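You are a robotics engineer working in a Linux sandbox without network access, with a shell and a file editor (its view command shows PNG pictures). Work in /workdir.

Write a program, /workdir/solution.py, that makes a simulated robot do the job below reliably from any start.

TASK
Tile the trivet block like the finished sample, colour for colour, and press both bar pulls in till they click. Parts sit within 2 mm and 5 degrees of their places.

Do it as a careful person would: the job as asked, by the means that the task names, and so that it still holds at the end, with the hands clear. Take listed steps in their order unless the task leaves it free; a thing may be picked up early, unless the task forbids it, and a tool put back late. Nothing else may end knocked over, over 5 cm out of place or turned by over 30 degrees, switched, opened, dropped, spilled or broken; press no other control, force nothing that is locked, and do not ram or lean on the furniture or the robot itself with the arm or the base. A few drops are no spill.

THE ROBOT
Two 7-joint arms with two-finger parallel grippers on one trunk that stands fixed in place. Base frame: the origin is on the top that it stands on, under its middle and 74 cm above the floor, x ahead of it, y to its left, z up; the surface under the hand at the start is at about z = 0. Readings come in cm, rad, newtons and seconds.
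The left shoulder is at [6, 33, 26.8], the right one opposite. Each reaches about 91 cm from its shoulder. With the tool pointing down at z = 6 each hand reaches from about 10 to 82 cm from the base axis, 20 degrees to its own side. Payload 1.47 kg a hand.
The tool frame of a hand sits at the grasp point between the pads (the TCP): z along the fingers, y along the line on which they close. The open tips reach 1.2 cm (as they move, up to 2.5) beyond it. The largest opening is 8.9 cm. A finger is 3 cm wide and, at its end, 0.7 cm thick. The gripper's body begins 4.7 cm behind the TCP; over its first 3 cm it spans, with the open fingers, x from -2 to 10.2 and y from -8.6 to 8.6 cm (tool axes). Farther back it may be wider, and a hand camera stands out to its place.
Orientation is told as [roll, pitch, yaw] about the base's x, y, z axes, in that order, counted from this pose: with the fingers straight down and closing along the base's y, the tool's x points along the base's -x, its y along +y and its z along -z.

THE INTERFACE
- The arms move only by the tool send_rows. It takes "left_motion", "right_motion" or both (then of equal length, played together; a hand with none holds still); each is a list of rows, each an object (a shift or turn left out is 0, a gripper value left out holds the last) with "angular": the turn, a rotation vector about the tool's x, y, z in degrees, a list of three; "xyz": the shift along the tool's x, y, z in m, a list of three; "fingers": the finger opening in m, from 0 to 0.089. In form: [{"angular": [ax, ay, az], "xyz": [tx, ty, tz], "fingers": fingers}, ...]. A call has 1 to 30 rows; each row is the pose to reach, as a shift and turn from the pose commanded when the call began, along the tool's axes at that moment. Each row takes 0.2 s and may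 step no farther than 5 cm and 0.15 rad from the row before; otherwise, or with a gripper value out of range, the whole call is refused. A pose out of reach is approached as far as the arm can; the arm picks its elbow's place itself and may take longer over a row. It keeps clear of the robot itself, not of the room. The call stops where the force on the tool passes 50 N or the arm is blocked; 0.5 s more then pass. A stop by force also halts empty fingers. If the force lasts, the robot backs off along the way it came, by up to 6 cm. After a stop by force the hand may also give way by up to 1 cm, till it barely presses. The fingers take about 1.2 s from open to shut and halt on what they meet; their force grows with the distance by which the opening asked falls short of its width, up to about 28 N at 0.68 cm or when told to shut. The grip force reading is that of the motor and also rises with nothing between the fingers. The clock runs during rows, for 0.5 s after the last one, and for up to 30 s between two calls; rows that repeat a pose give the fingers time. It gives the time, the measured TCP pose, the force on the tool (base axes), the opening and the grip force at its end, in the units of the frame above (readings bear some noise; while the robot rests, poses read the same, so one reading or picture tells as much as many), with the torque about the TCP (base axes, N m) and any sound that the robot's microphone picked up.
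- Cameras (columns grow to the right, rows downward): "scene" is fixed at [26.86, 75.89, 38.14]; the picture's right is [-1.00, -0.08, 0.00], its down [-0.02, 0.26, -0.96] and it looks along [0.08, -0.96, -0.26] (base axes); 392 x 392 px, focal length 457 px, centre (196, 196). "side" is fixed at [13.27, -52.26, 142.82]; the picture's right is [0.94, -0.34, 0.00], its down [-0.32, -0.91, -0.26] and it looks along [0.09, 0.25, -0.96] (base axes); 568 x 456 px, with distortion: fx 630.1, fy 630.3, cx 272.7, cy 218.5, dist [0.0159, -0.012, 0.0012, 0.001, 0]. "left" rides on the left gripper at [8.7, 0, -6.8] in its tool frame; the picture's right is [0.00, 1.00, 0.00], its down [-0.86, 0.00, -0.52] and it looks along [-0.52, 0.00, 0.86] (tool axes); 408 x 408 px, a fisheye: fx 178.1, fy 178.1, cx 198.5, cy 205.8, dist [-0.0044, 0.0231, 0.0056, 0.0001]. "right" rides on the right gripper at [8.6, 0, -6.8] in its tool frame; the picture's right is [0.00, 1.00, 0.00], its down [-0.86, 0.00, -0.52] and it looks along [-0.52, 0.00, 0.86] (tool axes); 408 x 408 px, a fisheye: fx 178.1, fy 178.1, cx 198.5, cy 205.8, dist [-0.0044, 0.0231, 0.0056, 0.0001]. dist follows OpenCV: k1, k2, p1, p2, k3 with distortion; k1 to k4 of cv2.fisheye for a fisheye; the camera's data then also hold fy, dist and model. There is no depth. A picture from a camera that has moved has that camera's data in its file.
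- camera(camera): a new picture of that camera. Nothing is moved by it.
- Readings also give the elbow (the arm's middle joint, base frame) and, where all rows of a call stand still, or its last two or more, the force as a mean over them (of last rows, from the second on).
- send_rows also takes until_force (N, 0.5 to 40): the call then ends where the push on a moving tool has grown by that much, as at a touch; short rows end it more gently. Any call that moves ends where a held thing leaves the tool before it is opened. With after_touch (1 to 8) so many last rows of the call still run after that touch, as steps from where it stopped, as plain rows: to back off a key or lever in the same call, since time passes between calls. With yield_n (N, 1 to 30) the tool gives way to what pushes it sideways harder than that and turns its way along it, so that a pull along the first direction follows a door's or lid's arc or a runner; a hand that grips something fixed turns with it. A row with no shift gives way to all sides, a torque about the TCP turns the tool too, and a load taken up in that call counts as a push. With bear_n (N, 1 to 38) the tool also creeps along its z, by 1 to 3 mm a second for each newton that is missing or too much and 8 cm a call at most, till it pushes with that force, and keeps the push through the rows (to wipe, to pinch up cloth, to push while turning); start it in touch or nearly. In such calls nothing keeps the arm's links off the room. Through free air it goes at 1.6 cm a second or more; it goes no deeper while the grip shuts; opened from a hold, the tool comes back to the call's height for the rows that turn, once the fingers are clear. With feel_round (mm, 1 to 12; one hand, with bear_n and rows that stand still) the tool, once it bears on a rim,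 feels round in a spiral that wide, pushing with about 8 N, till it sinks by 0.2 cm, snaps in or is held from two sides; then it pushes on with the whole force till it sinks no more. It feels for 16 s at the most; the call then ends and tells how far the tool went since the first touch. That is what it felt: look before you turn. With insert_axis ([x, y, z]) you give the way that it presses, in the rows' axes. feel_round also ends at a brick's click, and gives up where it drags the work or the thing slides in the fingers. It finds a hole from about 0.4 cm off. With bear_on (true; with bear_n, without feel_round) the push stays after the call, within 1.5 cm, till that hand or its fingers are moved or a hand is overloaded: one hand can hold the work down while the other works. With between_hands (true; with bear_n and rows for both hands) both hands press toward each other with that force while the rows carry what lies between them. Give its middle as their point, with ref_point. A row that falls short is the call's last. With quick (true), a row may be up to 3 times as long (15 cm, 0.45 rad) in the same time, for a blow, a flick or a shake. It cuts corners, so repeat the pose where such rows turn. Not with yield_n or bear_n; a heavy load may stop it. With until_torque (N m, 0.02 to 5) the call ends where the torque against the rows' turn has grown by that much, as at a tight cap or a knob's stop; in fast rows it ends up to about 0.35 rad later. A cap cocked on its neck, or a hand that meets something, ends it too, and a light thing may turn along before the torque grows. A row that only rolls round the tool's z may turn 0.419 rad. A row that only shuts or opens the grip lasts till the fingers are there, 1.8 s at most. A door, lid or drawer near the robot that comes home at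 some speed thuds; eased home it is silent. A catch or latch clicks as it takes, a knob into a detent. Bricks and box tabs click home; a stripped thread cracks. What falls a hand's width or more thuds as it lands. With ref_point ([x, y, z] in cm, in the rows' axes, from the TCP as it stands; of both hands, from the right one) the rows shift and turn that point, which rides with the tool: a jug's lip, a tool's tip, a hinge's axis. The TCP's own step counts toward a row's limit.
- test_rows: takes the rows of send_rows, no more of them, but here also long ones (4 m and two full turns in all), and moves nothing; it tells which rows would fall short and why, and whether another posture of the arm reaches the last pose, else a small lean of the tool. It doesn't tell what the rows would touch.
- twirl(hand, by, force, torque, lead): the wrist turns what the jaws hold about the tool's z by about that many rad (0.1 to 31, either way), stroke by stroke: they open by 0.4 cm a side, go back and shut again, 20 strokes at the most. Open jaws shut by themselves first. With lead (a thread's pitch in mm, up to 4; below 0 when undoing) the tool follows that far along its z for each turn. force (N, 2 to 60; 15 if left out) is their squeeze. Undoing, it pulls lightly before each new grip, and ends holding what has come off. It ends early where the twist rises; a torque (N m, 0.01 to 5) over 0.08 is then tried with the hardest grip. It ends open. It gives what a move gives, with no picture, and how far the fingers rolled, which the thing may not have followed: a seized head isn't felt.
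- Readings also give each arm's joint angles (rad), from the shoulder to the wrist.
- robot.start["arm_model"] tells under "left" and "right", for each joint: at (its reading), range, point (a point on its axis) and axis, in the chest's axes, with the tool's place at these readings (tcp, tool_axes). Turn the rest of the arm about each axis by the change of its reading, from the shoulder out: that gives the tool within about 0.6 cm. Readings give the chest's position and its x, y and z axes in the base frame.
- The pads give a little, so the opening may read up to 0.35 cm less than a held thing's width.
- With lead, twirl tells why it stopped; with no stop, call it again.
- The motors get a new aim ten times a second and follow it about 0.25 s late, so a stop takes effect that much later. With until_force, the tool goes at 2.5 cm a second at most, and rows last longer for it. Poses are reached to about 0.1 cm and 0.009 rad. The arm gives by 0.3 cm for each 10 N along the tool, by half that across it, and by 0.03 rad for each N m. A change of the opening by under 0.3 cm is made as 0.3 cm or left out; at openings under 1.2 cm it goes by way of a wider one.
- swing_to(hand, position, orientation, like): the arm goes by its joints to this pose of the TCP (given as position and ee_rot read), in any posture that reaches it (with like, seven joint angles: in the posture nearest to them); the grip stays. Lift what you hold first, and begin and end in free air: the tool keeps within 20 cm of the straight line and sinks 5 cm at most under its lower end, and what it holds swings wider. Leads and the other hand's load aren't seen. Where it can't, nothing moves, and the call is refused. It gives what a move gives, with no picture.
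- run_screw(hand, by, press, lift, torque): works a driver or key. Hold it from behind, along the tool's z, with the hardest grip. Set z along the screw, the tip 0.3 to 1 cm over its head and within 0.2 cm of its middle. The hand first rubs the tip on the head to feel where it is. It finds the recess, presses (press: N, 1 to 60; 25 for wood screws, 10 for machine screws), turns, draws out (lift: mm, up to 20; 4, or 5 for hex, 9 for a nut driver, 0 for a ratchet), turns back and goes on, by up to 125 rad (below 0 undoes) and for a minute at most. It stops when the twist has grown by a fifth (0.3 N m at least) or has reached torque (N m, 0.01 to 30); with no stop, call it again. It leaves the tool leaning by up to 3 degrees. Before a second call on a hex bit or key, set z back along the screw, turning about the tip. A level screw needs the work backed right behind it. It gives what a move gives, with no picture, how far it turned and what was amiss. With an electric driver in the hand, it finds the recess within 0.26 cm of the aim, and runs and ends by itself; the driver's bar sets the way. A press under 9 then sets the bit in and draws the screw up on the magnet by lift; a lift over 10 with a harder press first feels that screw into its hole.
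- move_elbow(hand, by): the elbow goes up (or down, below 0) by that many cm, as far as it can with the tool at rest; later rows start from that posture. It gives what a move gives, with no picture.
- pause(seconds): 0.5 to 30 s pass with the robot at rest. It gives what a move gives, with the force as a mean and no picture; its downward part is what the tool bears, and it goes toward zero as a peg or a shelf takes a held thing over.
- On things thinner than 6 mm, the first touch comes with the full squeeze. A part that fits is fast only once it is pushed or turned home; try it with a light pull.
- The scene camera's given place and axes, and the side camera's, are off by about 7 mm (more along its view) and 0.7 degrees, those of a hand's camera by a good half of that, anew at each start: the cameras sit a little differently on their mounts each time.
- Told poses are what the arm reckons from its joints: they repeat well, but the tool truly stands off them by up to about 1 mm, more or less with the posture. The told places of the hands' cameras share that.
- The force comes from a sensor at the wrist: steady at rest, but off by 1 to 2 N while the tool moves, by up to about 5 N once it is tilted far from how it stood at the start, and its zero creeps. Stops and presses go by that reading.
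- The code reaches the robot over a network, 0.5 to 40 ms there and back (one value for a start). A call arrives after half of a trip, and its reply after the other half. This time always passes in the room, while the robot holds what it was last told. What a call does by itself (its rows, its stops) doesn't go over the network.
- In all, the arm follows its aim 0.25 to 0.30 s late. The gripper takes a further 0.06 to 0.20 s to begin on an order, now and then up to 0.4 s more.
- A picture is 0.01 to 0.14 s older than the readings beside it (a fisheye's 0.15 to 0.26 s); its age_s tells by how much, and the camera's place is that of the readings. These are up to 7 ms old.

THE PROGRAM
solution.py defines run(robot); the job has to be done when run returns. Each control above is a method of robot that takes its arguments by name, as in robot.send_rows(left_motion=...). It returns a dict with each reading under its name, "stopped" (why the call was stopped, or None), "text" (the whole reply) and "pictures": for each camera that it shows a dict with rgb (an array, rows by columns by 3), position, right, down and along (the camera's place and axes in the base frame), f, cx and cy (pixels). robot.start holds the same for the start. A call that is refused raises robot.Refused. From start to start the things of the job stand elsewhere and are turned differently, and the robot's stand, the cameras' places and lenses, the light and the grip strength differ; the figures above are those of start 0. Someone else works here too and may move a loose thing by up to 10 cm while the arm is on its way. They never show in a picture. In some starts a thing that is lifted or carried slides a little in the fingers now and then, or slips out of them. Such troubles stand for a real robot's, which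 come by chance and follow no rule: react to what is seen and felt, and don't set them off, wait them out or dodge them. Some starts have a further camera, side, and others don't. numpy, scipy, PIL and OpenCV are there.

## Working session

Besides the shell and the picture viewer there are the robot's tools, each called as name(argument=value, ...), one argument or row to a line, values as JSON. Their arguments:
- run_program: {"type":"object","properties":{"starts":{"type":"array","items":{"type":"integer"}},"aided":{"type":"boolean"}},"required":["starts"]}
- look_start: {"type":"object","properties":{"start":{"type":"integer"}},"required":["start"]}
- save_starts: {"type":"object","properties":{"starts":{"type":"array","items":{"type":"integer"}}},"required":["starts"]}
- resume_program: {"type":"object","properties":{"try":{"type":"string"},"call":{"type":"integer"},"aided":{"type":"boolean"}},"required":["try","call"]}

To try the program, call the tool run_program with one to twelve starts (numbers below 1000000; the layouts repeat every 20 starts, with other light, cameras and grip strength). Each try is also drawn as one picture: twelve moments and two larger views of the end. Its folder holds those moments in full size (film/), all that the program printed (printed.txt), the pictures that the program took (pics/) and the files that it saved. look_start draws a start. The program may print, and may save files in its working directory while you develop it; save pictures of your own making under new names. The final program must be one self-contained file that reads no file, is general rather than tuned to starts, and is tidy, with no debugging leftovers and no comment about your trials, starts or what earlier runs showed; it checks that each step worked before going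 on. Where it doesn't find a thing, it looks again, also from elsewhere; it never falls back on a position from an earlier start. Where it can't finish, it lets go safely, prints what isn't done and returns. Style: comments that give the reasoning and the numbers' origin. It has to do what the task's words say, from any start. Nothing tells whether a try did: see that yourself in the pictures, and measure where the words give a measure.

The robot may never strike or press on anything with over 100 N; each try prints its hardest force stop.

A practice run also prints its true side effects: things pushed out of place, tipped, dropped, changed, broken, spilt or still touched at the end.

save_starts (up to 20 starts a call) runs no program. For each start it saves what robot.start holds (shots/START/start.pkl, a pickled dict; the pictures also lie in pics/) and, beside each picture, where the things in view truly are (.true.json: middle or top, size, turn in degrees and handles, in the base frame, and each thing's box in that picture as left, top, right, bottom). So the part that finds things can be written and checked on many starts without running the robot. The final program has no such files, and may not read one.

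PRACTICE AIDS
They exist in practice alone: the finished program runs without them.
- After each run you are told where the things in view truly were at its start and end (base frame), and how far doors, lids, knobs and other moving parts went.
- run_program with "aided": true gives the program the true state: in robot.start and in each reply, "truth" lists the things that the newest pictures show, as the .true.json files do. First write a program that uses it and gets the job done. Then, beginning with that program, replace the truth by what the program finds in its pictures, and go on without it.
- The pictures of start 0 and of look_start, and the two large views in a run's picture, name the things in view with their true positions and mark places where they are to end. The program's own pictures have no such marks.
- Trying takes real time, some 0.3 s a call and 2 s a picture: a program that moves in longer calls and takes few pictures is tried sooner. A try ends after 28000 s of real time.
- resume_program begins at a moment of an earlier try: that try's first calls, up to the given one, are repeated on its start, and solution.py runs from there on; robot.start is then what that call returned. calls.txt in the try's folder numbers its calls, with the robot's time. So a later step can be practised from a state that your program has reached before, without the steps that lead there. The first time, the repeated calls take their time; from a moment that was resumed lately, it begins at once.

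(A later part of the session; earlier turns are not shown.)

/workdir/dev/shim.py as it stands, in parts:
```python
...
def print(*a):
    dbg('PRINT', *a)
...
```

run_program(
  starts=[200,201,202,203,204,205,206,207,208,209,210,211],
  aided=false,
)

```text
start 200: the program ran to its end; ended at 560 s after 369 calls; force stops 0; side effects: none; picture: runs/033_start200/film.png
truly, at the start (base frame, cm): trivet block middle [27.5, -22.0, 2.6], turned -90.0 degrees; long tile middle [24.5, -46.0, 1.4], turned -89.0 degrees; square tile middle [24.5, -55.4, 1.4], turned -90.0 degrees; long tile middle [24.5, 2.0, 1.4], turned -92.0 degrees; square tile middle [24.5, 11.4, 1.4], turned -90.0 degrees; medium tile middle [30.0, -44.7, 1.4], turned -92.0 degrees; short tile middle [30.0, -54.1, 1.4], turned -91.0 degrees; medium tile middle [30.0, 0.7, 1.4], turned -88.0 degrees; short tile middle [30.0, 10.1, 1.4], turned -90.0 degrees; medium tile middle [35.5, -44.7, 1.4], turned -88.0 degrees; short tile middle [35.5, -54.1, 1.4], turned -92.0 degrees; medium tile middle [35.5, 0.7, 1.4], turned -89.0 degrees; short tile middle [35.5, 10.1, 1.4], turned -91.0 degrees; medium tile middle [41.0, -44.7, 1.4], turned -88.0 degrees; short tile middle [41.0, -54.1, 1.4], turned -91.0 degrees; medium tile middle [41.0, 0.7, 1.4], turned -92.0 degrees
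truly, at the end (base frame, cm): trivet block middle [27.5, -22.0, 2.6], turned -90.0 degrees; long tile middle [24.9, -22.0, 4.4], turned -90.0 degrees; square tile middle [27.5, -12.9, 4.4], turned -90.0 degrees; long tile middle [30.1, -16.8, 4.4], turned -90.0 degrees; square tile middle [30.1, -23.3, 4.4], turned -90.0 degrees; medium tile middle [30.1, -28.5, 4.4], turned -90.0 degrees; short tile middle [27.5, -29.8, 4.4], turned -90.0 degrees; medium tile middle [27.5, -18.1, 4.4], turned -90.0 degrees; short tile middle [24.9, -29.8, 4.4], turned -90.0 degrees; medium tile middle [22.3, -15.5, 4.4], turned -90.0 degrees; short tile middle [22.3, -22.0, 4.4], turned -90.0 degrees; medium tile middle [32.7, -20.7, 4.4], turned -90.0 degrees; short tile middle [32.7, -14.2, 4.4], turned -90.0 degrees; medium tile middle [22.3, -28.5, 4.4], turned -90.0 degrees; short tile middle [27.5, -24.6, 4.4], turned -91.0 degrees; medium tile middle [32.7, -28.5, 4.4], turned -90.0 degrees
All tiles are laid and both pulls have clicked home.

start 201: the program ran to its end; ended at 601 s after 381 calls; force stops 0; side effects: none; picture: runs/033_start201/film.png
truly, at the start (base frame, cm): trivet block middle [27.5, -22.0, 2.6], turned -90.0 degrees; long tile middle [24.5, -46.0, 1.4], turned -89.0 degrees; square tile middle [24.5, -55.4, 1.4], turned -90.0 degrees; long tile middle [24.5, 2.0, 1.4], turned -92.0 degrees; square tile middle [24.5, 11.4, 1.4], turned -90.0 degrees; medium tile middle [30.0, -44.7, 1.4], turned -92.0 degrees; short tile middle [30.0, -54.1, 1.4], turned -91.0 degrees; medium tile middle [30.0, 0.7, 1.4], turned -88.0 degrees; short tile middle [30.0, 10.1, 1.4], turned -90.0 degrees; medium tile middle [35.5,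 -44.7, 1.4], turned -88.0 degrees; short tile middle [35.5, -54.1, 1.4], turned -92.0 degrees; medium tile middle [35.5, 0.7, 1.4], turned -89.0 degrees; short tile middle [35.5, 10.1, 1.4], turned -91.0 degrees; medium tile middle [41.0, -44.7, 1.4], turned -88.0 degrees; short tile middle [41.0, -54.1, 1.4], turned -91.0 degrees; medium tile middle [41.0, 0.7, 1.4], turned -92.0 degrees
truly, at the end (base frame, cm): trivet block middle [27.5, -22.0, 2.6], turned -90.0 degrees; long tile middle [24.9, -22.0, 4.4], turned -90.0 degrees; square tile middle [27.5, -12.9, 4.4], turned -90.0 degrees; long tile middle [30.1, -16.8, 4.4], turned -90.0 degrees; square tile middle [30.1, -23.3, 4.4], turned -90.0 degrees; medium tile middle [22.3, -15.5, 4.4], turned -90.0 degrees; short tile middle [27.5, -29.8, 4.4], turned -90.0 degrees; medium tile middle [27.5, -18.1, 4.4], turned -90.0 degrees; short tile middle [24.9, -29.8, 4.4], turned -90.0 degrees; medium tile middle [30.1, -28.5, 4.4], turned -90.0 degrees; short tile middle [22.4, -22.0, 4.4], turned -90.0 degrees; medium tile middle [32.7, -20.7, 4.4], turned -90.0 degrees; short tile middle [32.7, -14.2, 4.4], turned -90.0 degrees; medium tile middle [22.3, -28.5, 4.4], turned -90.0 degrees; short tile middle [27.5, -24.6, 4.4], turned -90.0 degrees; medium tile middle [32.7, -28.4, 4.4], turned -90.0 degrees
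the tile of row 3, units 2 to 4: the fingers did not get down beside it
All tiles are laid and both pulls have clicked home.

start 202: the program ran to its end; ended at 631 s after 389 calls; force stops 0; side effects: none; picture: runs/033_start202/film.png
truly, at the start (base frame, cm): trivet block middle [27.0, -20.1, 2.6], turned -90.0 degrees; long tile middle [23.9, -44.1, 1.4], turned -89.0 degrees; square tile middle [23.9, -53.5, 1.4], turned -90.0 degrees; long tile middle [24.1, 3.9, 1.4], turned -92.0 degrees; square tile middle [24.2, 13.3, 1.4], turned -90.0 degrees; medium tile middle [29.4, -42.8, 1.4], turned -92.0 degrees; short tile middle [29.4, -52.2, 1.4], turned -91.0 degrees; medium tile middle [29.6, 2.6, 1.4], turned -88.0 degrees; short tile middle [29.6, 12.0, 1.4], turned -90.0 degrees; medium tile middle [34.9, -42.8, 1.4], turned -88.0 degrees; short tile middle [34.9, -52.2, 1.4], turned -92.0 degrees; medium tile middle [35.1, 2.6, 1.4], turned -89.0 degrees; short tile middle [35.1, 12.0, 1.4], turned -91.0 degrees; medium tile middle [40.4, -42.9, 1.4], turned -88.0 degrees; short tile middle [40.4, -52.3, 1.4], turned -91.0 degrees; medium tile middle [40.6, 2.5, 1.4], turned -92.0 degrees
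truly, at the end (base frame, cm): trivet block middle [27.0, -20.1, 2.6], turned -90.0 degrees; long tile middle [24.5, -20.1, 4.4], turned -90.0 degrees; square tile middle [27.1, -11.0, 4.4], turned -90.0 degrees; long tile middle [29.7, -14.9, 4.4], turned -90.0 degrees; square tile middle [29.6, -21.4, 4.4], turned -89.0 degrees; medium tile middle [21.9, -13.6, 4.4], turned -90.0 degrees; short tile middle [27.0, -27.9, 4.4], turned -90.0 degrees; medium tile middle [27.0, -16.2, 4.4], turned -90.0 degrees; short tile middle [24.3, -27.9, 4.4], turned -90.0 degrees; medium tile middle [29.6, -26.6, 4.4], turned -90.0 degrees; short tile middle [21.9, -20.1, 4.4], turned -90.0 degrees; medium tile middle [32.3, -18.9, 4.4], turned -90.0 degrees; short tile middle [32.3, -12.3, 4.4], turned -90.0 degrees; medium tile middle [21.8, -26.6, 4.4], turned -91.0 degrees; short tile middle [27.1, -22.7, 4.4], turned -90.0 degrees; medium tile middle [32.2, -26.6, 4.4], turned -90.0 degrees
the tile of row 1, units 4 to 5: it slipped out of the fingers
All tiles are laid and both pulls have clicked home.

start 203: the program ran to its end; ended at 609 s after 387 calls; force stops 0; side effects: none; picture: runs/033_start203/film.png
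truly, at the start (base frame, cm): trivet block middle [27.3, -20.9, 2.6], turned -90.0 degrees; long tile middle [24.5, -44.9, 1.4], turned -89.0 degrees; square tile middle [24.5, -54.3, 1.4], turned -90.0 degrees; long tile middle [24.2, 3.1, 1.4], turned -92.0 degrees; square tile middle [24.1, 12.5, 1.4], turned -90.0 degrees; medium tile middle [29.9, -43.6, 1.4], turned -92.0 degrees; short tile middle [30.0, -53.0, 1.4], turned -91.0 degrees; medium tile middle [29.7, 1.8, 1.4], turned -88.0 degrees; short tile middle [29.6, 11.2, 1.4], turned -90.0 degrees; medium tile middle [35.4, -43.5, 1.4], turned -88.0 degrees; short tile middle [35.5, -52.9, 1.4], turned -92.0 degrees; medium tile middle [35.2, 1.8, 1.4], turned -89.0 degrees; short tile middle [35.1, 11.2, 1.4], turned -91.0 degrees; medium tile middle [40.9, -43.5, 1.4], turned -88.0 degrees; short tile middle [41.0, -52.9, 1.4], turned -91.0 degrees; medium tile middle [40.7, 1.9, 1.4], turned -92.0 degrees
truly, at the end (base frame, cm): trivet block middle [27.3, -20.9, 2.6], turned -90.0 degrees; long tile middle [24.7, -20.9, 4.4], turned -90.0 degrees; square tile middle [27.3, -11.8, 4.4], turned -90.0 degrees; long tile middle [29.9, -15.7, 4.4], turned -90.0 degrees; square tile middle [29.9, -22.1, 4.4], turned -90.0 degrees; medium tile middle [22.1, -14.4, 4.4], turned -89.0 degrees; short tile middle [27.4, -28.7, 4.4], turned -90.0 degrees; medium tile middle [27.3, -17.0, 4.4], turned -89.0 degrees; short tile middle [22.1, -20.9, 4.4], turned -90.0 degrees; medium tile middle [29.9, -27.4, 4.4], turned -90.0 degrees; short tile middle [24.8, -28.7, 4.4], turned -90.0 degrees; medium tile middle [32.5, -19.5, 4.4], turned -90.0 degrees; short tile middle [27.4, -23.5, 4.4], turned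 -89.0 degrees; medium tile middle [32.6, -27.4, 4.4], turned -90.0 degrees; short tile middle [32.5, -13.1, 4.4], turned -90.0 degrees; medium tile middle [22.1, -27.4, 4.4], turned -89.0 degrees
the tile of row 5, units 3 to 5: the fingers did not shut on it
All tiles are laid and both pulls have clicked home.

start 204: the program ran to its end; ended at 596 s after 370 calls; force stops 0; side effects: none; picture: runs/033_start204/film.png
truly, at the start (base frame, cm): trivet block middle [27.5, -22.0, 2.6], turned -90.0 degrees; long tile middle [24.5, -46.0, 1.4], turned -89.0 degrees; square tile middle [24.5, -55.4, 1.4], turned -90.0 degrees; long tile middle [24.5, 2.0, 1.4], turned -92.0 degrees; square tile middle [24.5, 11.4, 1.4], turned -90.0 degrees; medium tile middle [30.0, -44.7, 1.4], turned -92.0 degrees; short tile middle [30.0, -54.1, 1.4], turned -91.0 degrees; medium tile middle [30.0, 0.7, 1.4], turned -88.0 degrees; short tile middle [30.0, 10.1, 1.4], turned -90.0 degrees; medium tile middle [35.5, -44.7, 1.4], turned -88.0 degrees; short tile middle [35.5, -54.1, 1.4], turned -92.0 degrees; medium tile middle [35.5, 0.7, 1.4], turned -89.0 degrees; short tile middle [35.5, 10.1, 1.4], turned -91.0 degrees; medium tile middle [41.0, -44.7, 1.4], turned -88.0 degrees; short tile middle [41.0, -54.1, 1.4], turned -91.0 degrees; medium tile middle [41.0, 0.7, 1.4], turned -92.0 degrees
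truly, at the end (base frame, cm): trivet block middle [27.5, -22.0, 2.6], turned -90.0 degrees; long tile middle [24.9, -22.0, 4.4], turned -90.0 degrees; square tile middle [27.6, -12.9, 4.4], turned -90.0 degrees; long tile middle [30.2, -16.8, 4.4], turned -90.0 degrees; square tile middle [30.2, -23.3, 4.4], turned -90.0 degrees; medium tile middle [22.4, -15.5, 4.4], turned -90.0 degrees; short tile middle [27.6, -29.9, 4.4], turned -90.0 degrees; medium tile middle [27.5, -18.1, 4.4], turned -90.0 degrees; short tile middle [25.0, -29.8, 4.4], turned -90.0 degrees; medium tile middle [30.2, -28.5, 4.4], turned -90.0 degrees; short tile middle [22.4, -22.0, 4.4], turned -90.0 degrees; medium tile middle [32.8, -20.7, 4.4], turned -90.0 degrees; short tile middle [32.7, -14.2, 4.4], turned -90.0 degrees; medium tile middle [32.8, -28.6, 4.4], turned -90.0 degrees; short tile middle [27.5, -24.6, 4.4], turned -90.0 degrees; medium tile middle [22.3, -28.5, 4.4], turned -90.0 degrees
All tiles are laid and both pulls have clicked home.

start 205: the program ran to its end; ended at 561 s after 364 calls; force stops 0; side effects: none; picture: runs/033_start205/film.png
truly, at the start (base frame, cm): trivet block middle [27.5, -22.0, 2.6], turned -90.0 degrees; long tile middle [24.5, -46.0, 1.4], turned -89.0 degrees; square tile middle [24.5, -55.4, 1.4], turned -90.0 degrees; long tile middle [24.5, 2.0, 1.4], turned -92.0 degrees; square tile middle [24.5, 11.4, 1.4], turned -90.0 degrees; medium tile middle [30.0, -44.7, 1.4], turned -92.0 degrees; short tile middle [30.0, -54.1, 1.4], turned -91.0 degrees; medium tile middle [30.0, 0.7, 1.4], turned -88.0 degrees; short tile middle [30.0, 10.1, 1.4], turned -90.0 degrees; medium tile middle [35.5,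 -44.7, 1.4], turned -88.0 degrees; short tile middle [35.5, -54.1, 1.4], turned -92.0 degrees; medium tile middle [35.5, 0.7, 1.4], turned -89.0 degrees; short tile middle [35.5, 10.1, 1.4], turned -91.0 degrees; medium tile middle [41.0, -44.7, 1.4], turned -88.0 degrees; short tile middle [41.0, -54.1, 1.4], turned -91.0 degrees; medium tile middle [41.0, 0.7, 1.4], turned -92.0 degrees
truly, at the end (base frame, cm): trivet block middle [27.5, -22.0, 2.6], turned -90.0 degrees; long tile middle [25.0, -22.0, 4.4], turned -90.0 degrees; square tile middle [27.5, -12.9, 4.4], turned -90.0 degrees; long tile middle [30.1, -16.8, 4.4], turned -90.0 degrees; square tile middle [30.1, -23.3, 4.4], turned -90.0 degrees; medium tile middle [22.3, -15.5, 4.4], turned -90.0 degrees; short tile middle [27.5, -29.8, 4.4], turned -90.0 degrees; medium tile middle [27.6, -18.1, 4.4], turned -90.0 degrees; short tile middle [24.9, -29.8, 4.4], turned -90.0 degrees; medium tile middle [30.2, -28.5, 4.4], turned -90.0 degrees; short tile middle [22.3, -22.0, 4.4], turned -90.0 degrees; medium tile middle [32.7, -20.7, 4.4], turned -90.0 degrees; short tile middle [32.7, -14.1, 4.4], turned -90.0 degrees; medium tile middle [32.8, -28.5, 4.4], turned -90.0 degrees; short tile middle [27.6, -24.6, 4.4], turned -90.0 degrees; medium tile middle [22.3, -28.5, 4.4], turned -90.0 degrees
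the tile of row 5, units 1 to 2: it slipped out of the fingers
All tiles are laid and both pulls have clicked home.

start 206: the program ran to its end; ended at 555 s after 352 calls; force stops 0; side effects: none; picture: runs/033_start206/film.png
truly, at the start (base frame, cm): trivet block middle [27.5, -22.0, 2.6], turned -90.0 degrees; long tile middle [24.5, -46.0, 1.4], turned -89.0 degrees; square tile middle [24.5, -55.4, 1.4], turned -90.0 degrees; long tile middle [24.5, 2.0, 1.4], turned -92.0 degrees; square tile middle [24.5, 11.4, 1.4], turned -90.0 degrees; medium tile middle [30.0, -44.7, 1.4], turned -92.0 degrees; short tile middle [30.0, -54.1, 1.4], turned -91.0 degrees; medium tile middle [30.0, 0.7, 1.4], turned -88.0 degrees; short tile middle [30.0, 10.1, 1.4], turned -90.0 degrees; medium tile middle [35.5, -44.7, 1.4], turned -88.0 degrees; short tile middle [35.5, -54.1, 1.4], turned -92.0 degrees; medium tile middle [35.5, 0.7, 1.4], turned -89.0 degrees; short tile middle [35.5, 10.1, 1.4], turned -91.0 degrees; medium tile middle [41.0, -44.7, 1.4], turned -88.0 degrees; short tile middle [41.0, -54.1, 1.4], turned -91.0 degrees; medium tile middle [41.0, 0.7, 1.4], turned -92.0 degrees
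truly, at the end (base frame, cm): trivet block middle [27.5, -22.0, 2.6], turned -90.0 degrees; long tile middle [24.9, -22.0, 4.4], turned -90.0 degrees; square tile middle [27.5, -12.9, 4.4], turned -90.0 degrees; long tile middle [30.1, -16.8, 4.4], turned -90.0 degrees; square tile middle [30.1, -23.3, 4.4], turned -91.0 degrees; medium tile middle [30.1, -28.5, 4.4], turned -89.0 degrees; short tile middle [27.5, -29.8, 4.4], turned -90.0 degrees; medium tile middle [32.7, -28.5, 4.4], turned -90.0 degrees; short tile middle [22.3, -22.0, 4.4], turned -90.0 degrees; medium tile middle [22.3, -15.5, 4.4], turned -90.0 degrees; short tile middle [24.9, -29.8, 4.4], turned -90.0 degrees; medium tile middle [32.7, -20.7, 4.4], turned -90.0 degrees; short tile middle [27.6, -24.6, 4.4], turned -90.0 degrees; medium tile middle [22.3, -28.5, 4.4], turned -90.0 degrees; short tile middle [32.7, -14.2, 4.4], turned -90.0 degrees; medium tile middle [27.5, -18.1, 4.4], turned -90.0 degrees
All tiles are laid and both pulls have clicked home.

start 207: the program ran to its end; ended at 661 s after 406 calls; force stops 0; side effects: none; picture: runs/033_start207/film.png
truly, at the start (base frame, cm): trivet block middle [27.5, -22.0, 2.6], turned -90.0 degrees; long tile middle [24.5, -46.0, 1.4], turned -89.0 degrees; square tile middle [24.5, -55.4, 1.4], turned -90.0 degrees; long tile middle [24.5, 2.0, 1.4], turned -92.0 degrees; square tile middle [24.5, 11.4, 1.4], turned -90.0 degrees; medium tile middle [30.0, -44.7, 1.4], turned -92.0 degrees; short tile middle [30.0, -54.1, 1.4], turned -91.0 degrees; medium tile middle [30.0, 0.7, 1.4], turned -88.0 degrees; short tile middle [30.0, 10.1, 1.4], turned -90.0 degrees; medium tile middle [35.5,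 -44.7, 1.4], turned -88.0 degrees; short tile middle [35.5, -54.1, 1.4], turned -92.0 degrees; medium tile middle [35.5, 0.7, 1.4], turned -89.0 degrees; short tile middle [35.5, 10.1, 1.4], turned -91.0 degrees; medium tile middle [41.0, -44.7, 1.4], turned -88.0 degrees; short tile middle [41.0, -54.1, 1.4], turned -91.0 degrees; medium tile middle [41.0, 0.7, 1.4], turned -92.0 degrees
truly, at the end (base frame, cm): trivet block middle [27.5, -22.0, 2.6], turned -90.0 degrees; long tile middle [24.9, -22.0, 4.4], turned -90.0 degrees; square tile middle [27.5, -12.9, 4.4], turned -180.0 degrees; long tile middle [30.1, -16.8, 4.4], turned -90.0 degrees; square tile middle [30.1, -23.3, 4.4], turned -91.0 degrees; medium tile middle [22.3, -15.5, 4.4], turned -90.0 degrees; short tile middle [27.6, -29.8, 4.4], turned -90.0 degrees; medium tile middle [27.5, -18.1, 4.4], turned -90.0 degrees; short tile middle [24.9, -29.8, 4.4], turned -90.0 degrees; medium tile middle [30.1, -28.5, 4.4], turned -90.0 degrees; short tile middle [22.3, -22.0, 4.4], turned -90.0 degrees; medium tile middle [32.7, -20.7, 4.4], turned -90.0 degrees; short tile middle [32.7, -14.2, 4.4], turned -89.0 degrees; medium tile middle [22.3, -28.5, 4.4], turned -90.0 degrees; short tile middle [27.6, -24.6, 4.4], turned -90.0 degrees; medium tile middle [32.8, -28.5, 4.4], turned -90.0 degrees
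the tile of row 3, units 1 to 1: it slipped out of the fingers
the tile of row 3, units 1 to 1: it slipped out of the fingers
the tile of row 5, units 1 to 2: it slipped out of the fingers
the tile of row 5, units 3 to 5: it slipped out of the fingers
All tiles are laid and both pulls have clicked home.

start 208: the program ran to its end; ended at 566 s after 359 calls; force stops 0; side effects: none; picture: runs/033_start208/film.png
truly, at the start (base frame, cm): trivet block middle [27.1, -20.3, 2.6], turned -89.0 degrees; long tile middle [24.3, -44.3, 1.4], turned -88.0 degrees; square tile middle [24.4, -53.7, 1.4], turned -89.0 degrees; long tile middle [23.9, 3.7, 1.4], turned -91.0 degrees; square tile middle [23.8, 13.1, 1.4], turned -89.0 degrees; medium tile middle [29.8, -43.0, 1.4], turned -91.0 degrees; short tile middle [29.9, -52.4, 1.4], turned -90.0 degrees; medium tile middle [29.4, 2.4, 1.4], turned -87.0 degrees; short tile middle [29.3, 11.8, 1.4], turned -89.0 degrees; medium tile middle [35.3, -42.9, 1.4], turned -87.0 degrees; short tile middle [35.4, -52.3, 1.4], turned -91.0 degrees; medium tile middle [34.9, 2.5, 1.4], turned -88.0 degrees; short tile middle [34.8, 11.9, 1.4], turned -90.0 degrees; medium tile middle [40.8, -42.9, 1.4], turned -87.0 degrees; short tile middle [40.9, -52.3, 1.4], turned -90.0 degrees; medium tile middle [40.4, 2.5, 1.4], turned -91.0 degrees
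truly, at the end (base frame, cm): trivet block middle [27.1, -20.3, 2.6], turned -89.0 degrees; long tile middle [24.5, -20.3, 4.4], turned -89.0 degrees; square tile middle [27.0, -11.2, 4.4], turned -89.0 degrees; long tile middle [29.7, -15.1, 4.4], turned -89.0 degrees; square tile middle [29.7, -21.6, 4.4], turned -89.0 degrees; medium tile middle [21.8, -13.8, 4.4], turned -89.0 degrees; short tile middle [27.2, -28.1, 4.4], turned -89.0 degrees; medium tile middle [27.0, -16.4, 4.4], turned -89.0 degrees; short tile middle [21.9, -20.3, 4.4], turned -89.0 degrees; medium tile middle [29.8, -26.8, 4.4], turned -89.0 degrees; short tile middle [24.6, -28.1, 4.4], turned -90.0 degrees; medium tile middle [32.3, -18.9, 4.4], turned -89.0 degrees; short tile middle [32.2, -12.4, 4.4], turned -89.0 degrees; medium tile middle [22.0, -26.9, 4.4], turned -90.0 degrees; short tile middle [27.2, -22.9, 4.4], turned -89.0 degrees; medium tile middle [32.4, -26.8, 4.4], turned -89.0 degrees
All tiles are laid and both pulls have clicked home.

start 209: the program ran to its end; ended at 587 s after 364 calls; force stops 0; side effects: none; picture: runs/033_start209/film.png
truly, at the start (base frame, cm): trivet block middle [27.5, -22.0, 2.6], turned -90.0 degrees; long tile middle [24.5, -46.0, 1.4], turned -89.0 degrees; square tile middle [24.5, -55.4, 1.4], turned -90.0 degrees; long tile middle [24.5, 2.0, 1.4], turned -92.0 degrees; square tile middle [24.5, 11.4, 1.4], turned -90.0 degrees; medium tile middle [30.0, -44.7, 1.4], turned -92.0 degrees; short tile middle [30.0, -54.1, 1.4], turned -91.0 degrees; medium tile middle [30.0, 0.7, 1.4], turned -88.0 degrees; short tile middle [30.0, 10.1, 1.4], turned -90.0 degrees; medium tile middle [35.5,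 -44.7, 1.4], turned -88.0 degrees; short tile middle [35.5, -54.1, 1.4], turned -92.0 degrees; medium tile middle [35.5, 0.7, 1.4], turned -89.0 degrees; short tile middle [35.5, 10.1, 1.4], turned -91.0 degrees; medium tile middle [41.0, -44.7, 1.4], turned -88.0 degrees; short tile middle [41.0, -54.1, 1.4], turned -91.0 degrees; medium tile middle [41.0, 0.7, 1.4], turned -92.0 degrees
truly, at the end (base frame, cm): trivet block middle [27.5, -22.0, 2.6], turned -90.0 degrees; long tile middle [24.9, -22.0, 4.4], turned -90.0 degrees; square tile middle [27.5, -12.9, 4.4], turned -90.0 degrees; long tile middle [30.1, -16.8, 4.4], turned -90.0 degrees; square tile middle [30.1, -23.3, 4.4], turned -89.0 degrees; medium tile middle [22.3, -15.5, 4.4], turned -90.0 degrees; short tile middle [27.5, -29.8, 4.4], turned -90.0 degrees; medium tile middle [27.5, -18.1, 4.4], turned -90.0 degrees; short tile middle [22.3, -22.0, 4.4], turned -90.0 degrees; medium tile middle [30.1, -28.5, 4.4], turned -90.0 degrees; short tile middle [24.9, -29.8, 4.4], turned -90.0 degrees; medium tile middle [32.7, -20.7, 4.4], turned -90.0 degrees; short tile middle [32.7, -14.2, 4.4], turned -90.0 degrees; medium tile middle [32.7, -28.5, 4.4], turned -90.0 degrees; short tile middle [27.5, -24.6, 4.4], turned -90.0 degrees; medium tile middle [22.3, -28.5, 4.4], turned -90.0 degrees
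All tiles are laid and both pulls have clicked home.

start 210: the program ran to its end; ended at 629 s after 388 calls; force stops 0; side effects: none; picture: runs/033_start210/film.png
truly, at the start (base frame, cm): trivet block middle [27.5, -22.0, 2.6], turned -90.0 degrees; long tile middle [24.5, -46.0, 1.4], turned -89.0 degrees; square tile middle [24.5, -55.4, 1.4], turned -90.0 degrees; long tile middle [24.5, 2.0, 1.4], turned -92.0 degrees; square tile middle [24.5, 11.4, 1.4], turned -90.0 degrees; medium tile middle [30.0, -44.7, 1.4], turned -92.0 degrees; short tile middle [30.0, -54.1, 1.4], turned -91.0 degrees; medium tile middle [30.0, 0.7, 1.4], turned -88.0 degrees; short tile middle [30.0, 10.1, 1.4], turned -90.0 degrees; medium tile middle [35.5, -44.7, 1.4], turned -88.0 degrees; short tile middle [35.5, -54.1, 1.4], turned -92.0 degrees; medium tile middle [35.5, 0.7, 1.4], turned -89.0 degrees; short tile middle [35.5, 10.1, 1.4], turned -91.0 degrees; medium tile middle [41.0, -44.7, 1.4], turned -88.0 degrees; short tile middle [41.0, -54.1, 1.4], turned -91.0 degrees; medium tile middle [41.0, 0.7, 1.4], turned -92.0 degrees
truly, at the end (base frame, cm): trivet block middle [27.5, -22.0, 2.6], turned -90.0 degrees; long tile middle [24.9, -22.0, 4.4], turned -90.0 degrees; square tile middle [27.5, -12.9, 4.4], turned -90.0 degrees; long tile middle [30.1, -16.7, 4.4], turned -90.0 degrees; square tile middle [30.1, -23.3, 4.4], turned -90.0 degrees; medium tile middle [22.2, -15.5, 4.4], turned -90.0 degrees; short tile middle [27.5, -29.8, 4.4], turned -90.0 degrees; medium tile middle [27.5, -18.1, 4.4], turned -90.0 degrees; short tile middle [22.3, -22.0, 4.4], turned -90.0 degrees; medium tile middle [30.0, -28.5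, 4.4], turned -90.0 degrees; short tile middle [24.9, -29.8, 4.4], turned -90.0 degrees; medium tile middle [32.7, -20.6, 4.4], turned -90.0 degrees; short tile middle [32.7, -14.2, 4.4], turned -90.0 degrees; medium tile middle [22.3, -28.5, 4.4], turned -90.0 degrees; short tile middle [27.5, -24.6, 4.4], turned -90.0 degrees; medium tile middle [32.6, -28.5, 4.4], turned -90.0 degrees
the tile of row 3, units 1 to 1: the fingers did not shut on it
the tile of row 2, units 1 to 2: it slipped out of the fingers
All tiles are laid and both pulls have clicked home.

start 211: the program ran to its end; ended at 678 s after 410 calls; force stops 0; side effects: none; picture: runs/033_start211/film.png
truly, at the start (base frame, cm): trivet block middle [27.2, -20.7, 2.6], turned -90.0 degrees; long tile middle [24.1, -44.7, 1.4], turned -89.0 degrees; square tile middle [24.1, -54.1, 1.4], turned -90.0 degrees; long tile middle [24.2, 3.3, 1.4], turned -92.0 degrees; square tile middle [24.3, 12.7, 1.4], turned -90.0 degrees; medium tile middle [29.6, -43.4, 1.4], turned -92.0 degrees; short tile middle [29.6, -52.8, 1.4], turned -91.0 degrees; medium tile middle [29.7, 2.0, 1.4], turned -88.0 degrees; short tile middle [29.7, 11.4, 1.4], turned -90.0 degrees; medium tile middle [35.1, -43.5, 1.4], turned -88.0 degrees; short tile middle [35.1, -52.9, 1.4], turned -92.0 degrees; medium tile middle [35.2, 1.9, 1.4], turned -89.0 degrees; short tile middle [35.2, 11.3, 1.4], turned -91.0 degrees; medium tile middle [40.6, -43.5, 1.4], turned -88.0 degrees; short tile middle [40.6, -52.9, 1.4], turned -91.0 degrees; medium tile middle [40.7, 1.9, 1.4], turned -92.0 degrees
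truly, at the end (base frame, cm): trivet block middle [27.2, -20.7, 2.6], turned -90.0 degrees; long tile middle [24.6, -20.7, 4.4], turned -90.0 degrees; square tile middle [27.2, -11.6, 4.4], turned -90.0 degrees; long tile middle [29.8, -15.5, 4.4], turned -90.0 degrees; square tile middle [29.8, -22.0, 4.4], turned -89.0 degrees; medium tile middle [22.0, -14.2, 4.4], turned -90.0 degrees; short tile middle [27.2, -28.5, 4.4], turned -90.0 degrees; medium tile middle [27.2, -16.8, 4.4], turned -90.0 degrees; short tile middle [22.0, -20.7, 4.4], turned -90.0 degrees; medium tile middle [29.8, -27.2, 4.4], turned -90.0 degrees; short tile middle [24.6, -28.5, 4.4], turned -90.0 degrees; medium tile middle [32.4, -19.4, 4.4], turned -90.0 degrees; short tile middle [32.4, -12.9, 4.4], turned -90.0 degrees; medium tile middle [32.4, -27.2, 4.4], turned -90.0 degrees; short tile middle [27.2, -23.3, 4.4], turned -91.0 degrees; medium tile middle [22.0, -27.2, 4.4], turned -90.0 degrees
the tile of row 3, units 5 to 6: it slipped out of the fingers
the tile of row 3, units 7 to 8: it slipped out of the fingers
All tiles are laid and both pulls have clicked home.
```

View /workdir/runs/033_start200/film.png

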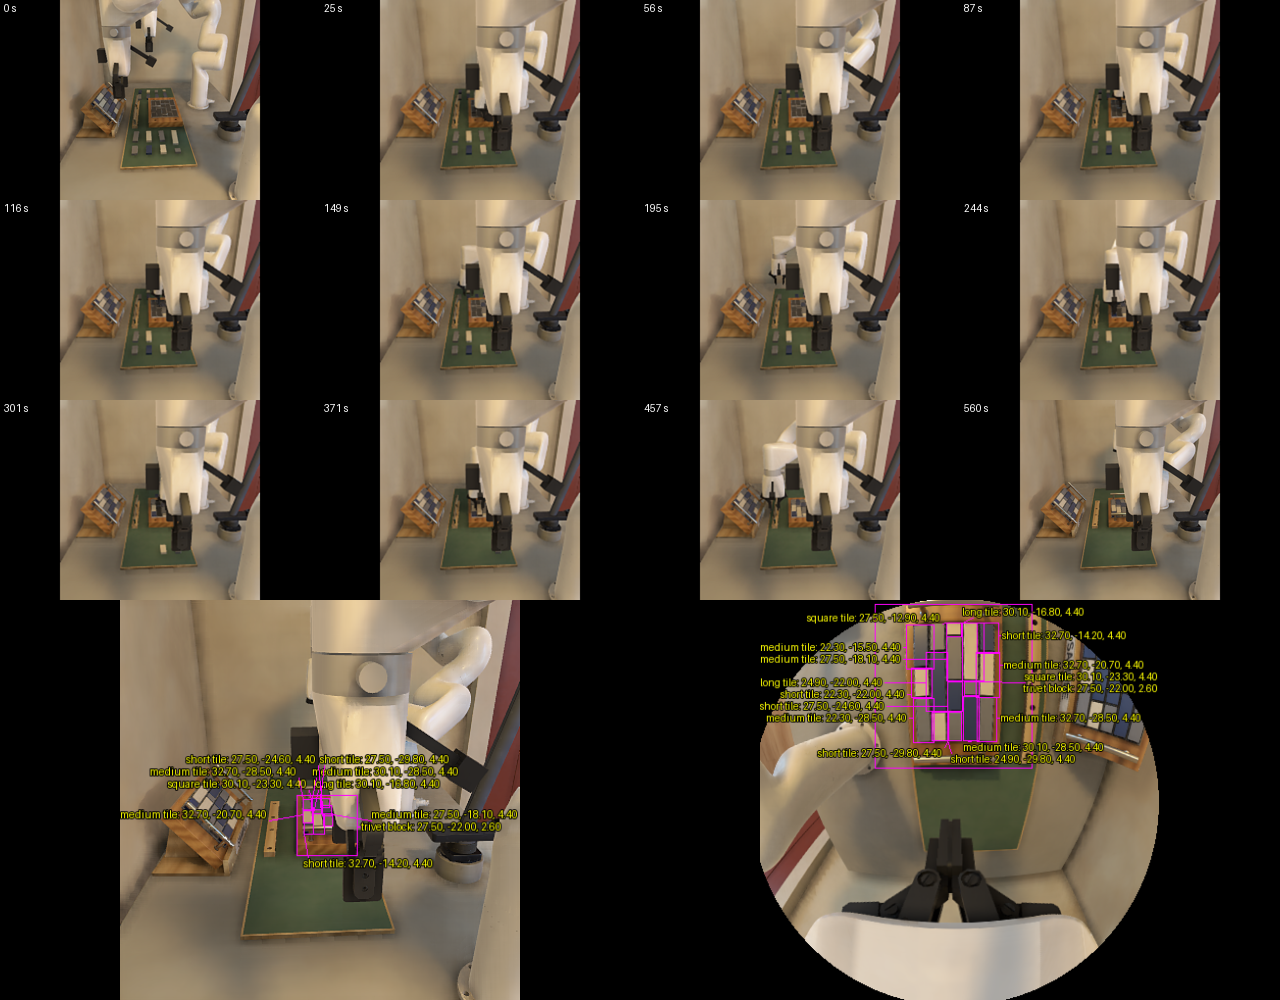

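```bash
cd /workdir && ls runs/033_start200 runs/033_start200/film; ls runs/033_start200/pics | tail -8; cat runs/033_start207/printed.txt; python3 -c "
from PIL import Image
import glob
for f in sorted(glob.glob('runs/033_start200/film/*'))+['runs/033_start200/film.png']:
    try: print(f, Image.open(f).size)
    except Exception as e: print(f,e)
"; sed -n '1,80p' src/i_run.py
```

```text
runs/033_start200:
calls.txt
film
film.png
pics
printed.txt
solution.py

runs/033_start200/film:
00_0s.png
01_25s.png
02_56s.png
03_87s.png
04_116s.png
05_149s.png
06_195s.png
07_244s.png
08_301s.png
09_371s.png
10_457s.png
11_560s.png
381_right.json
381_right.png
383_right.json
383_right.png
385_right.json
385_right.png
393_right.json
393_right.png
the tile of row 3, units 1 to 1: it slipped out of the fingers
the tile of row 3, units 1 to 1: it slipped out of the fingers
the tile of row 5, units 1 to 2: it slipped out of the fingers
the tile of row 5, units 3 to 5: it slipped out of the fingers
All tiles are laid and both pulls have clicked home.
runs/033_start200/film/00_0s.png (640, 400)
runs/033_start200/film/01_25s.png (640, 400)
runs/033_start200/film/02_56s.png (640, 400)
runs/033_start200/film/03_87s.png (640, 400)
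runs/033_start200/film/04_116s.png (640, 400)
runs/033_start200/film/05_149s.png (640, 400)
runs/033_start200/film/06_195s.png (640, 400)
runs/033_start200/film/07_244s.png (640, 400)
runs/033_start200/film/08_301s.png (640, 400)
runs/033_start200/film/09_371s.png (640, 400)
runs/033_start200/film/10_457s.png (640, 400)
runs/033_start200/film/11_560s.png (640, 400)
runs/033_start200/film.png (1280, 1000)


# ---------------------------------------------------------------- the job

def persist(step, *variants):
    """Try a step once with each list of arguments, till it works."""
    for arguments in variants:
        try:
            return step(*arguments)
        except Setback as setback:
            print(setback)
            reason = setback
    raise GiveUp(reason)


def survey(bench):
    def read_colours(shift):
        bench.read_sample(shift)
        bench.take_stock(shift)

    persist(bench.calibrate, (), (), ())
    persist(bench.find_rack, (), ())
    persist(read_colours, (0,), (4,), (-4,))    # from other places the glare falls elsewhere


def lay_tiles(bench):
    # Every other row first: with no neighbours in the fingers' way, those tiles go down all the way in hand.
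    tiler = Tiler(bench)
    order = sorted(bench.pockets, key=lambda pocket: (pocket.row % 2, abs(pocket.row - ROWS // 2), pocket.row))
    for pocket in [pocket for pocket in order if not tiler.lay(pocket, may_wait=True)]:
        tiler.lay(pocket)
    for pocket in bench.doubtful_pockets():
        pocket.filled = False
        tiler.lay(pocket)


def withdraw(bench):
    """Put back whatever is still in the fingers where it was taken, and lift the hand clear."""
    arm = bench.arm
    if arm.holding:
        with suppress(Setback):
            bench.go(arm.taken_at.at_height(bench.height(PULL_CARRY)))
        with suppress(Setback):
            arm.touch(arm.pose.at_height(arm.taken_at.p[2]), force=4.0, step=0.3)
        arm.fingers(min(arm.opening + 0.8, WIDE))
    arm.follow(arm.pose.at_height(28))


def report(bench):
    undone = [str(pocket) for pocket in bench.pockets if not pocket.filled] if bench.pockets else ["all tiles"]
    undone += [f"the {side} pull" for end, side in ((-1, "left"), (1, "right")) if end not in bench.pulls_home]
    print("Not done: " + "; ".join(undone) if undone else "All tiles are laid and both pulls have clicked home.")


def run(robot):
    bench = Bench(robot)
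    try:
        left = Arm(robot, "left")
        left.follow(frame(30, 42, max(left.pose.p[2], 30)))    # out of the way, ahead of its own shoulder
        survey(bench)
        lay_tiles(bench)
        for end in (-1, 1):
            PullFitter(bench, end).fit()
    except Exception as reason:    # whatever it is, the hand must not be left holding on
        print("Stopping:", reason)
    with suppress(robot.Refused):
        withdraw(bench)
    report(bench)
```

```bash
cd /workdir && cat runs/033_start200/pics/393_right.json; echo; ls runs/033_start200/pics | grep png | tr '\n' ' '; echo; head -30 runs/033_start200/calls.txt | cut -c1-200; tail -45 runs/033_start200/calls.txt | cut -c1-260
```

```text
{"position": [36.06, -34.99, 17.65], "right": [0.0035, -1.0, -0.0032], "down": [-0.8535, -0.0047, 0.5211], "along": [-0.5211, 0.0009, -0.8535], "f": 178.1, "cx": 198.5, "cy": 205.8, "fy": 178.1, "dist": [-0.0044, 0.0231, 0.0056, 0.0001], "model": "fisheye", "age_s": 0.176}
000_left.png 000_right.png 000_scene.png 000_side.png 003_right.png 006_right.png 008_right.png 010_right.png 013_right.png 015_right.png 018_right.png 024_right.png 027_right.png 029_right.png 031_right.png 033_right.png 036_right.png 038_right.png 041_right.png 043_right.png 046_right.png 052_right.png 062_right.png 068_right.png 077_right.png 083_right.png 095_right.png 102_right.png 113_right.png 119_right.png 131_right.png 137_right.png 146_right.png 151_right.png 165_right.png 171_right.png 180_right.png 185_right.png 196_right.png 202_right.png 211_right.png 217_right.png 224_right.png 230_right.png 241_right.png 246_right.png 257_right.png 263_right.png 274_right.png 280_right.png 287_right.png 293_right.png 303_right.png 305_right.png 307_right.png 309_right.png 312_right.png 314_right.png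 316_right.png 318_right.png 320_right.png 322_right.png 324_right.png 326_right.png 328_right.png 330_right.png 332_right.png 334_right.png 343_right.png 360_right.png 362_right.png 364_right.png 366_right.png 368_right.png 370_right.png 372_right.png 374_right.png 377_right.png 379_right.png 381_right.png 383_right.png 385_right.png 393_right.png 
1 2.2 s send_rows
2 3.7 s send_rows
3 3.7 s camera
4 5.6 s send_rows
5 5.6 s camera
6 6.9 s send_rows
7 6.9 s camera
8 8.3 s send_rows
9 8.3 s camera
10 12.0 s send_rows
11 12.0 s camera
12 13.4 s send_rows
13 13.4 s camera
14 17.1 s send_rows
15 17.1 s camera
16 20.7 s send_rows
17 21.8 s send_rows
18 24.5 s send_rows
19 29.1 s send_rows
20 29.1 s camera
21 32.0 s send_rows
22 32.0 s camera
23 33.8 s send_rows
24 33.8 s camera
25 35.3 s send_rows
26 35.3 s camera
27 36.9 s send_rows
28 36.9 s camera
29 41.5 s send_rows
30 41.5 s camera
325 499.6 s camera
326 501.1 s send_rows
327 501.1 s camera
328 502.7 s send_rows
329 502.7 s camera
330 504.4 s send_rows
331 504.4 s camera
332 505.9 s send_rows
333 505.9 s camera
334 507.7 s send_rows
335 507.7 s camera
336 509.2 s send_rows
337 509.2 s camera
338 511.1 s send_rows
339 511.1 s camera
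340 512.7 s send_rows
341 512.7 s camera
342 515.4 s send_rows
343 515.4 s camera
344 517.3 s send_rows
345 518.2 s send_rows
346 519.1 s send_rows
347 520.1 s send_rows
348 522.6 s send_rows
349 524.0 s send_rows
350 528.3 s send_rows
351 528.3 s camera
352 529.2 s send_rows
353 530.1 s send_rows
354 531.1 s send_rows
355 535.2 s send_rows
356 536.1 s send_rows
357 537.2 s send_rows
358 541.0 s send_rows
359 542.1 s send_rows
360 545.0 s send_rows
361 547.1 s send_rows
362 549.2 s send_rows
363 551.4 s send_rows
364 553.5 s send_rows
365 554.6 s send_rows
366 555.8 s send_rows
367 557.4 s send_rows
368 558.5 s send_rows
369 559.8 s send_rows
```

```bash
cd /workdir && cat src/d_read.py | sed -n '1,111p'; grep -n "def read_sample" -A32 src/f_bench.py
```

```text
# ---------------------------------------------------------------- pockets, sample and colours

class Pocket:
    def __init__(self, row, first, units):
        self.row, self.first, self.units = row, first, units
        self.place = frame((first + (units - UNITS) / 2) * PITCH, (row - (ROWS - 1) / 2) * PITCH, TILE_HEIGHT)
        self.colour = None    # what the sample shows here
        self.tile = None      # the tile that is meant for it
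        self.filled = False

    def __str__(self):
        return f"the tile of row {self.row + 1}, units {self.first + 1} to {self.first + self.units}"


def read_pockets(shots, block):
    """The pockets, from the cross ribs: a rib is a streak on the plain bed."""
    along, across = np.linspace(-0.9, 0.9, 19), np.linspace(-0.7, 0.7, 9)
    streak = np.zeros((ROWS, UNITS - 1))
    for row, line in np.ndindex(streak.shape):
        middle = [(line + 1 - UNITS / 2) * PITCH, (row - (ROWS - 1) / 2) * PITCH, RIB_HEIGHT / 2]
        sizes = []
        for shot in shots:
            values, seen = shot.sample(block(grid(along, across) + middle))
            if seen.all():
                profile = np.log(values.mean((1, 2)) + 10)
                rest = profile - np.linspace(profile[:3].mean(), profile[-3:].mean(), len(profile))
                sizes.append(np.ptp(rest[5:-5]))
        streak[row, line] = np.median(sizes) if sizes else np.nan
    if np.isnan(streak).any():
        return None
    # The streaks fall into two groups, rib and no rib; part them at the widest step.
    ranked = np.sort(streak.ravel())
    limit = ranked[np.argmax(np.diff(ranked[:-ROWS]))]
    pockets = []
    for row in range(ROWS):
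        cuts = [0, *(np.flatnonzero(streak[row] > limit) + 1), UNITS]
        pockets += [Pocket(row, a, b - a) for a, b in zip(cuts, cuts[1:])]
    return pockets


def dark_lines(shot, blur):
    """How much each pixel looks like a dark joint between tiles, 0 to 1."""
    light = np.log(shot.rgb.max(2) + 10)
    dip = cv2.morphologyEx(light, cv2.MORPH_BLACKHAT, cv2.getStructuringElement(cv2.MORPH_ELLIPSE, (7, 7)))
    return cv2.GaussianBlur(np.minimum(dip / 0.4, 1.0), (0, 0), blur)


def joint_pattern(pockets):
    """Points on a finished trivet and their weights: + on the joints, - on the tiles.

    Long joints, cross joints and tiles weigh so that a plain face scores 0 and
    only the right way round scores in full."""
    long_joints = [((unit + 0.5 - UNITS / 2) * PITCH, (line - ROWS / 2) * PITCH)
                   for line in range(ROWS + 1) for unit in range(UNITS)]
    cross_joints, faces = [], []
    for pocket in pockets:
        x, y = pocket.place.p[:2]
        for half in range(-pocket.units, pocket.units + 1):
            points = [(x + half * PITCH / 2, y + dy) for dy in (-0.5, 0.5)]
            (cross_joints if abs(half) == pocket.units else faces).extend(points)
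    groups = ((long_joints, 0.5), (cross_joints, 0.5), (faces, -1.0))
    points = np.array([(x, y, 0.0) for group, _ in groups for x, y in group])
    return points, np.concatenate([np.full(len(group), weight / len(group)) for group, weight in groups])


def find_sample(shot, pockets, table):
    """Where the pattern of joints stands on its easel, facing the robot: (score, pose)."""
    points, weights = joint_pattern(pockets)
    cell, border = 0.3, 50
    xs, ys = (shot.eye.p[k] + np.arange(low, high, cell) for k, low, high in ((0, -15, 65), (1, -50, 50)))
    lines, planes, best = dark_lines(shot, 1.0), {}, (-1.0, None)
    for yaw in range(-24, 25, 3):
        for way in (-90, 90):
            stand = frame(0, 0, table + EASEL_MIDDLE, yaw, pitch=-EASEL_TILT) * frame(yaw=way)
            score = 0
            for (x, y, z), weight in zip(stand(points), weights):
                level = round(z, 2)
                if level not in planes:
                    values, seen = shot.sample(grid(xs, ys, level), lines)
                    planes[level] = values * seen
                i, j = border + round(x / cell), border + round(y / cell)
                score = score + weight * planes[level][i:i + len(xs) - 2 * border, j:j + len(ys) - 2 * border]
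            i, j = np.unravel_index(score.argmax(), score.shape)
            if score[i, j] > best[0]:
                best = (float(score[i, j]), frame(xs[i + border], ys[j + border]) * stand)
    return best


def fit_sample(shots, pockets, pose):
    """Refine the sample's pose in all six ways: (score, pose)."""
    points, weights = joint_pattern(pockets)
    unit = np.array([0.4, 0.4, 0.8, 0.05, 0.04, 0.03])    # steps that move the pattern by a pixel or two
    for blur in (2.5, 1.0):
        images = [dark_lines(shot, blur) for shot in shots]

        def cost(step):
            places = pose.moved(step * unit)(points)[None]
            return -np.mean([np.prod(shot.sample(places, image), 0)[0] @ weights
                             for shot, image in zip(shots, images)])

        result = minimize(cost, np.zeros(6), method="Nelder-Mead",
                          options={"initial_simplex": np.vstack([np.zeros(6), np.eye(6)]), "xatol": 0.05})
        pose = pose.moved(result.x * unit)
    return -result.fun, pose


def dullest(colours):
    """Of several looks at one face the darkest, since glare only ever adds light."""
    return min((colour for colour in colours if colour is not None), key=sum, default=None)
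235:    def read_sample(self, shift):
236-        """The colour over each pocket, from three sides, since the glaze glares."""
237-        for x, y in LOOKOUTS:
238-            for shot in self.looks([frame(x + 5, y + shift, 25, pitch=-25)]):
239-                score, pose = find_sample(shot, self.pockets, self.mat - MAT_HEIGHT)
240-                if score < 0.25:    # a plain face scores 0, the sample about 0.5
241-                    continue
242-                shots = self.looks([frame(*(pose.p + [-10, side + shift, 14]), pitch=-33) for side in (-10, 0, 10)])
243-                score, pose = fit_sample(shots or [shot], self.pockets, pose)
244-                for pocket in self.pockets:
245-                    face = pose * pocket.place.at_height(0)
246-                    pocket.colour = dullest(s.colour(face, tile_length(pocket.units)) for s in shots + [shot])
247-                if score > 0.35 and all(pocket.colour is not None for pocket in self.pockets):
248-                    self.easel = pose.levelled().at_height(2 * EASEL_MIDDLE)
249-                    return
250-        raise Setback("the sample was not found")
251-
252-    def take_stock(self, shift):
253-        """Find the loose tiles, first off the block's ends and then farther round, and give each pocket one."""
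254-        lengths = sorted({pocket.units for pocket in self.pockets})
255-        sizes = [(tile_length(units), TILE_WIDTH) for units in lengths]
256-        shots, hits = [], []
257-        for places in ([(22, 3), (33, 8), (-22, 8), (-33, 3)], [(-42, 6), (-28, -4), (0, 14), (28, 15), (42, 6)]):
258-            for shot in self.looks([self.over_block(x + shift, y, 13) for x, y in places]):
259-                shots.append(shot)
260-                below = shot.eye.at_height(self.mat + TILE_HEIGHT).p
261-                for score, k, pose in find_rectangles([shot], below, 17, sizes):
262-                    if score > 0.15 and clearance(area(pose, *sizes[k]), [(self.block, *BLOCK[:2])]) > -0.3:
263-                        pose, support = fit(TileShape(sizes[k][0]), pose, [shot], (0.3, 0.3, 0, 0, 0, 4), (2.5, 1.5))
264-                        if well_seen(support, 4, 0.0, 0.6):
265-                            hits.append((score + np.mean(list(support.values())), lengths[k], pose))
266-            tiles = []
267-            for _, units, pose in sorted(hits, key=lambda hit: -hit[0]):
```

```bash
cd /workdir && cat > dev/verify.py <<'EOF'
"""Independent check: the sample (pinhole view) beside a top view of the finished block, from the told camera poses."""
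import sys, glob, json, cv2, numpy as np
run = sys.argv[1]; starts = sys.argv[2:]
BLK = {'202':(27.0,-20.1),'203':(27.3,-20.9),'208':(27.1,-20.3),'211':(27.2,-20.7)}
def load(j):
    d = json.load(open(j)); d['img'] = cv2.imread(j[:-4]+'png'); d['name']=j[-14:-11]; return d
def proj(d, P):
    R = np.stack([d['right'], d['down'], d['along']], 1); q = (P - d['position']) @ R
    r = np.hypot(q[...,0], q[...,1])+1e-9; a = np.arctan2(r, q[...,2]); k = d['dist']; a2=a*a
    b = a*(1+a2*(k[0]+a2*(k[1]+a2*(k[2]+a2*k[3]))))
    return (q[...,:2]*(b/r)[...,None]*d['f'] + [d['cx']-.5, d['cy']-.5]).astype(np.float32)
cells=[]
for s in starts:
    pics = [load(j) for j in sorted(glob.glob(f'runs/{run}_start{s}/pics/*_right.json'))]
    sample = [d for d in pics if -0.5 < d['along'][2] < -0.35][1]
    # plane of the easel: 10 cm ahead of and 14 below the hand of that shot
    a=np.radians(50); u=np.array([0,-1.,0]); v=-np.array([np.cos(a),0,np.sin(a)])
    c=np.array(sample['position'])+np.array(sample['along'])*0
    hand=c-np.array([-8.6*np.cos(np.radians(33))-6.8*np.sin(np.radians(33)),0,6.8*np.cos(np.radians(33))-8.6*np.sin(np.radians(33))])
    mid=hand+[10,0,-14]
    U,V=np.meshgrid(np.linspace(-16,16,310),np.linspace(-9,9,174))
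    A=cv2.remap(sample['img'],proj(sample,mid+U[...,None]*u+V[...,None]*v),None,cv2.INTER_CUBIC)
    bx,by=BLK.get(s,(27.5,-22.0))
    P=np.stack([bx-V,by-U,np.full(U.shape,4.9)],-1)
    inner=(abs(U)<10.5)&(abs(V)<6.6)
    good=[]
    for d in pics[-40:]:
        px=proj(d,P)
        ok=(np.hypot(px[...,0]-204,px[...,1]-204)<195)&(px[...,1]<235)
        if ok[inner].mean()>0.995 and np.linalg.norm(np.array(d['position'])-[bx,by,4.9])<30: good.append((d,px))
    d,px=good[0] if good else (pics[-1],proj(pics[-1],P))
    B=cv2.remap(d['img'],px,None,cv2.INTER_CUBIC)
    cv2.putText(A,f'{s} sample',(3,14),0,.45,(0,255,255),1); cv2.putText(B,f'block {d["name"]}',(3,14),0,.45,(0,255,255),1)
    cells.append(np.pad(np.hstack([A,B]),((3,3),(6,6),(0,0))))
cv2.imwrite('/tmp/verify.png',np.vstack([np.hstack(cells[i:i+2]) for i in range(0,len(cells),2)]))
EOF
python3 dev/verify.py 033 200 201 202 203 204 205 206 207 208 209 210 211
```

```text
(no output)
```

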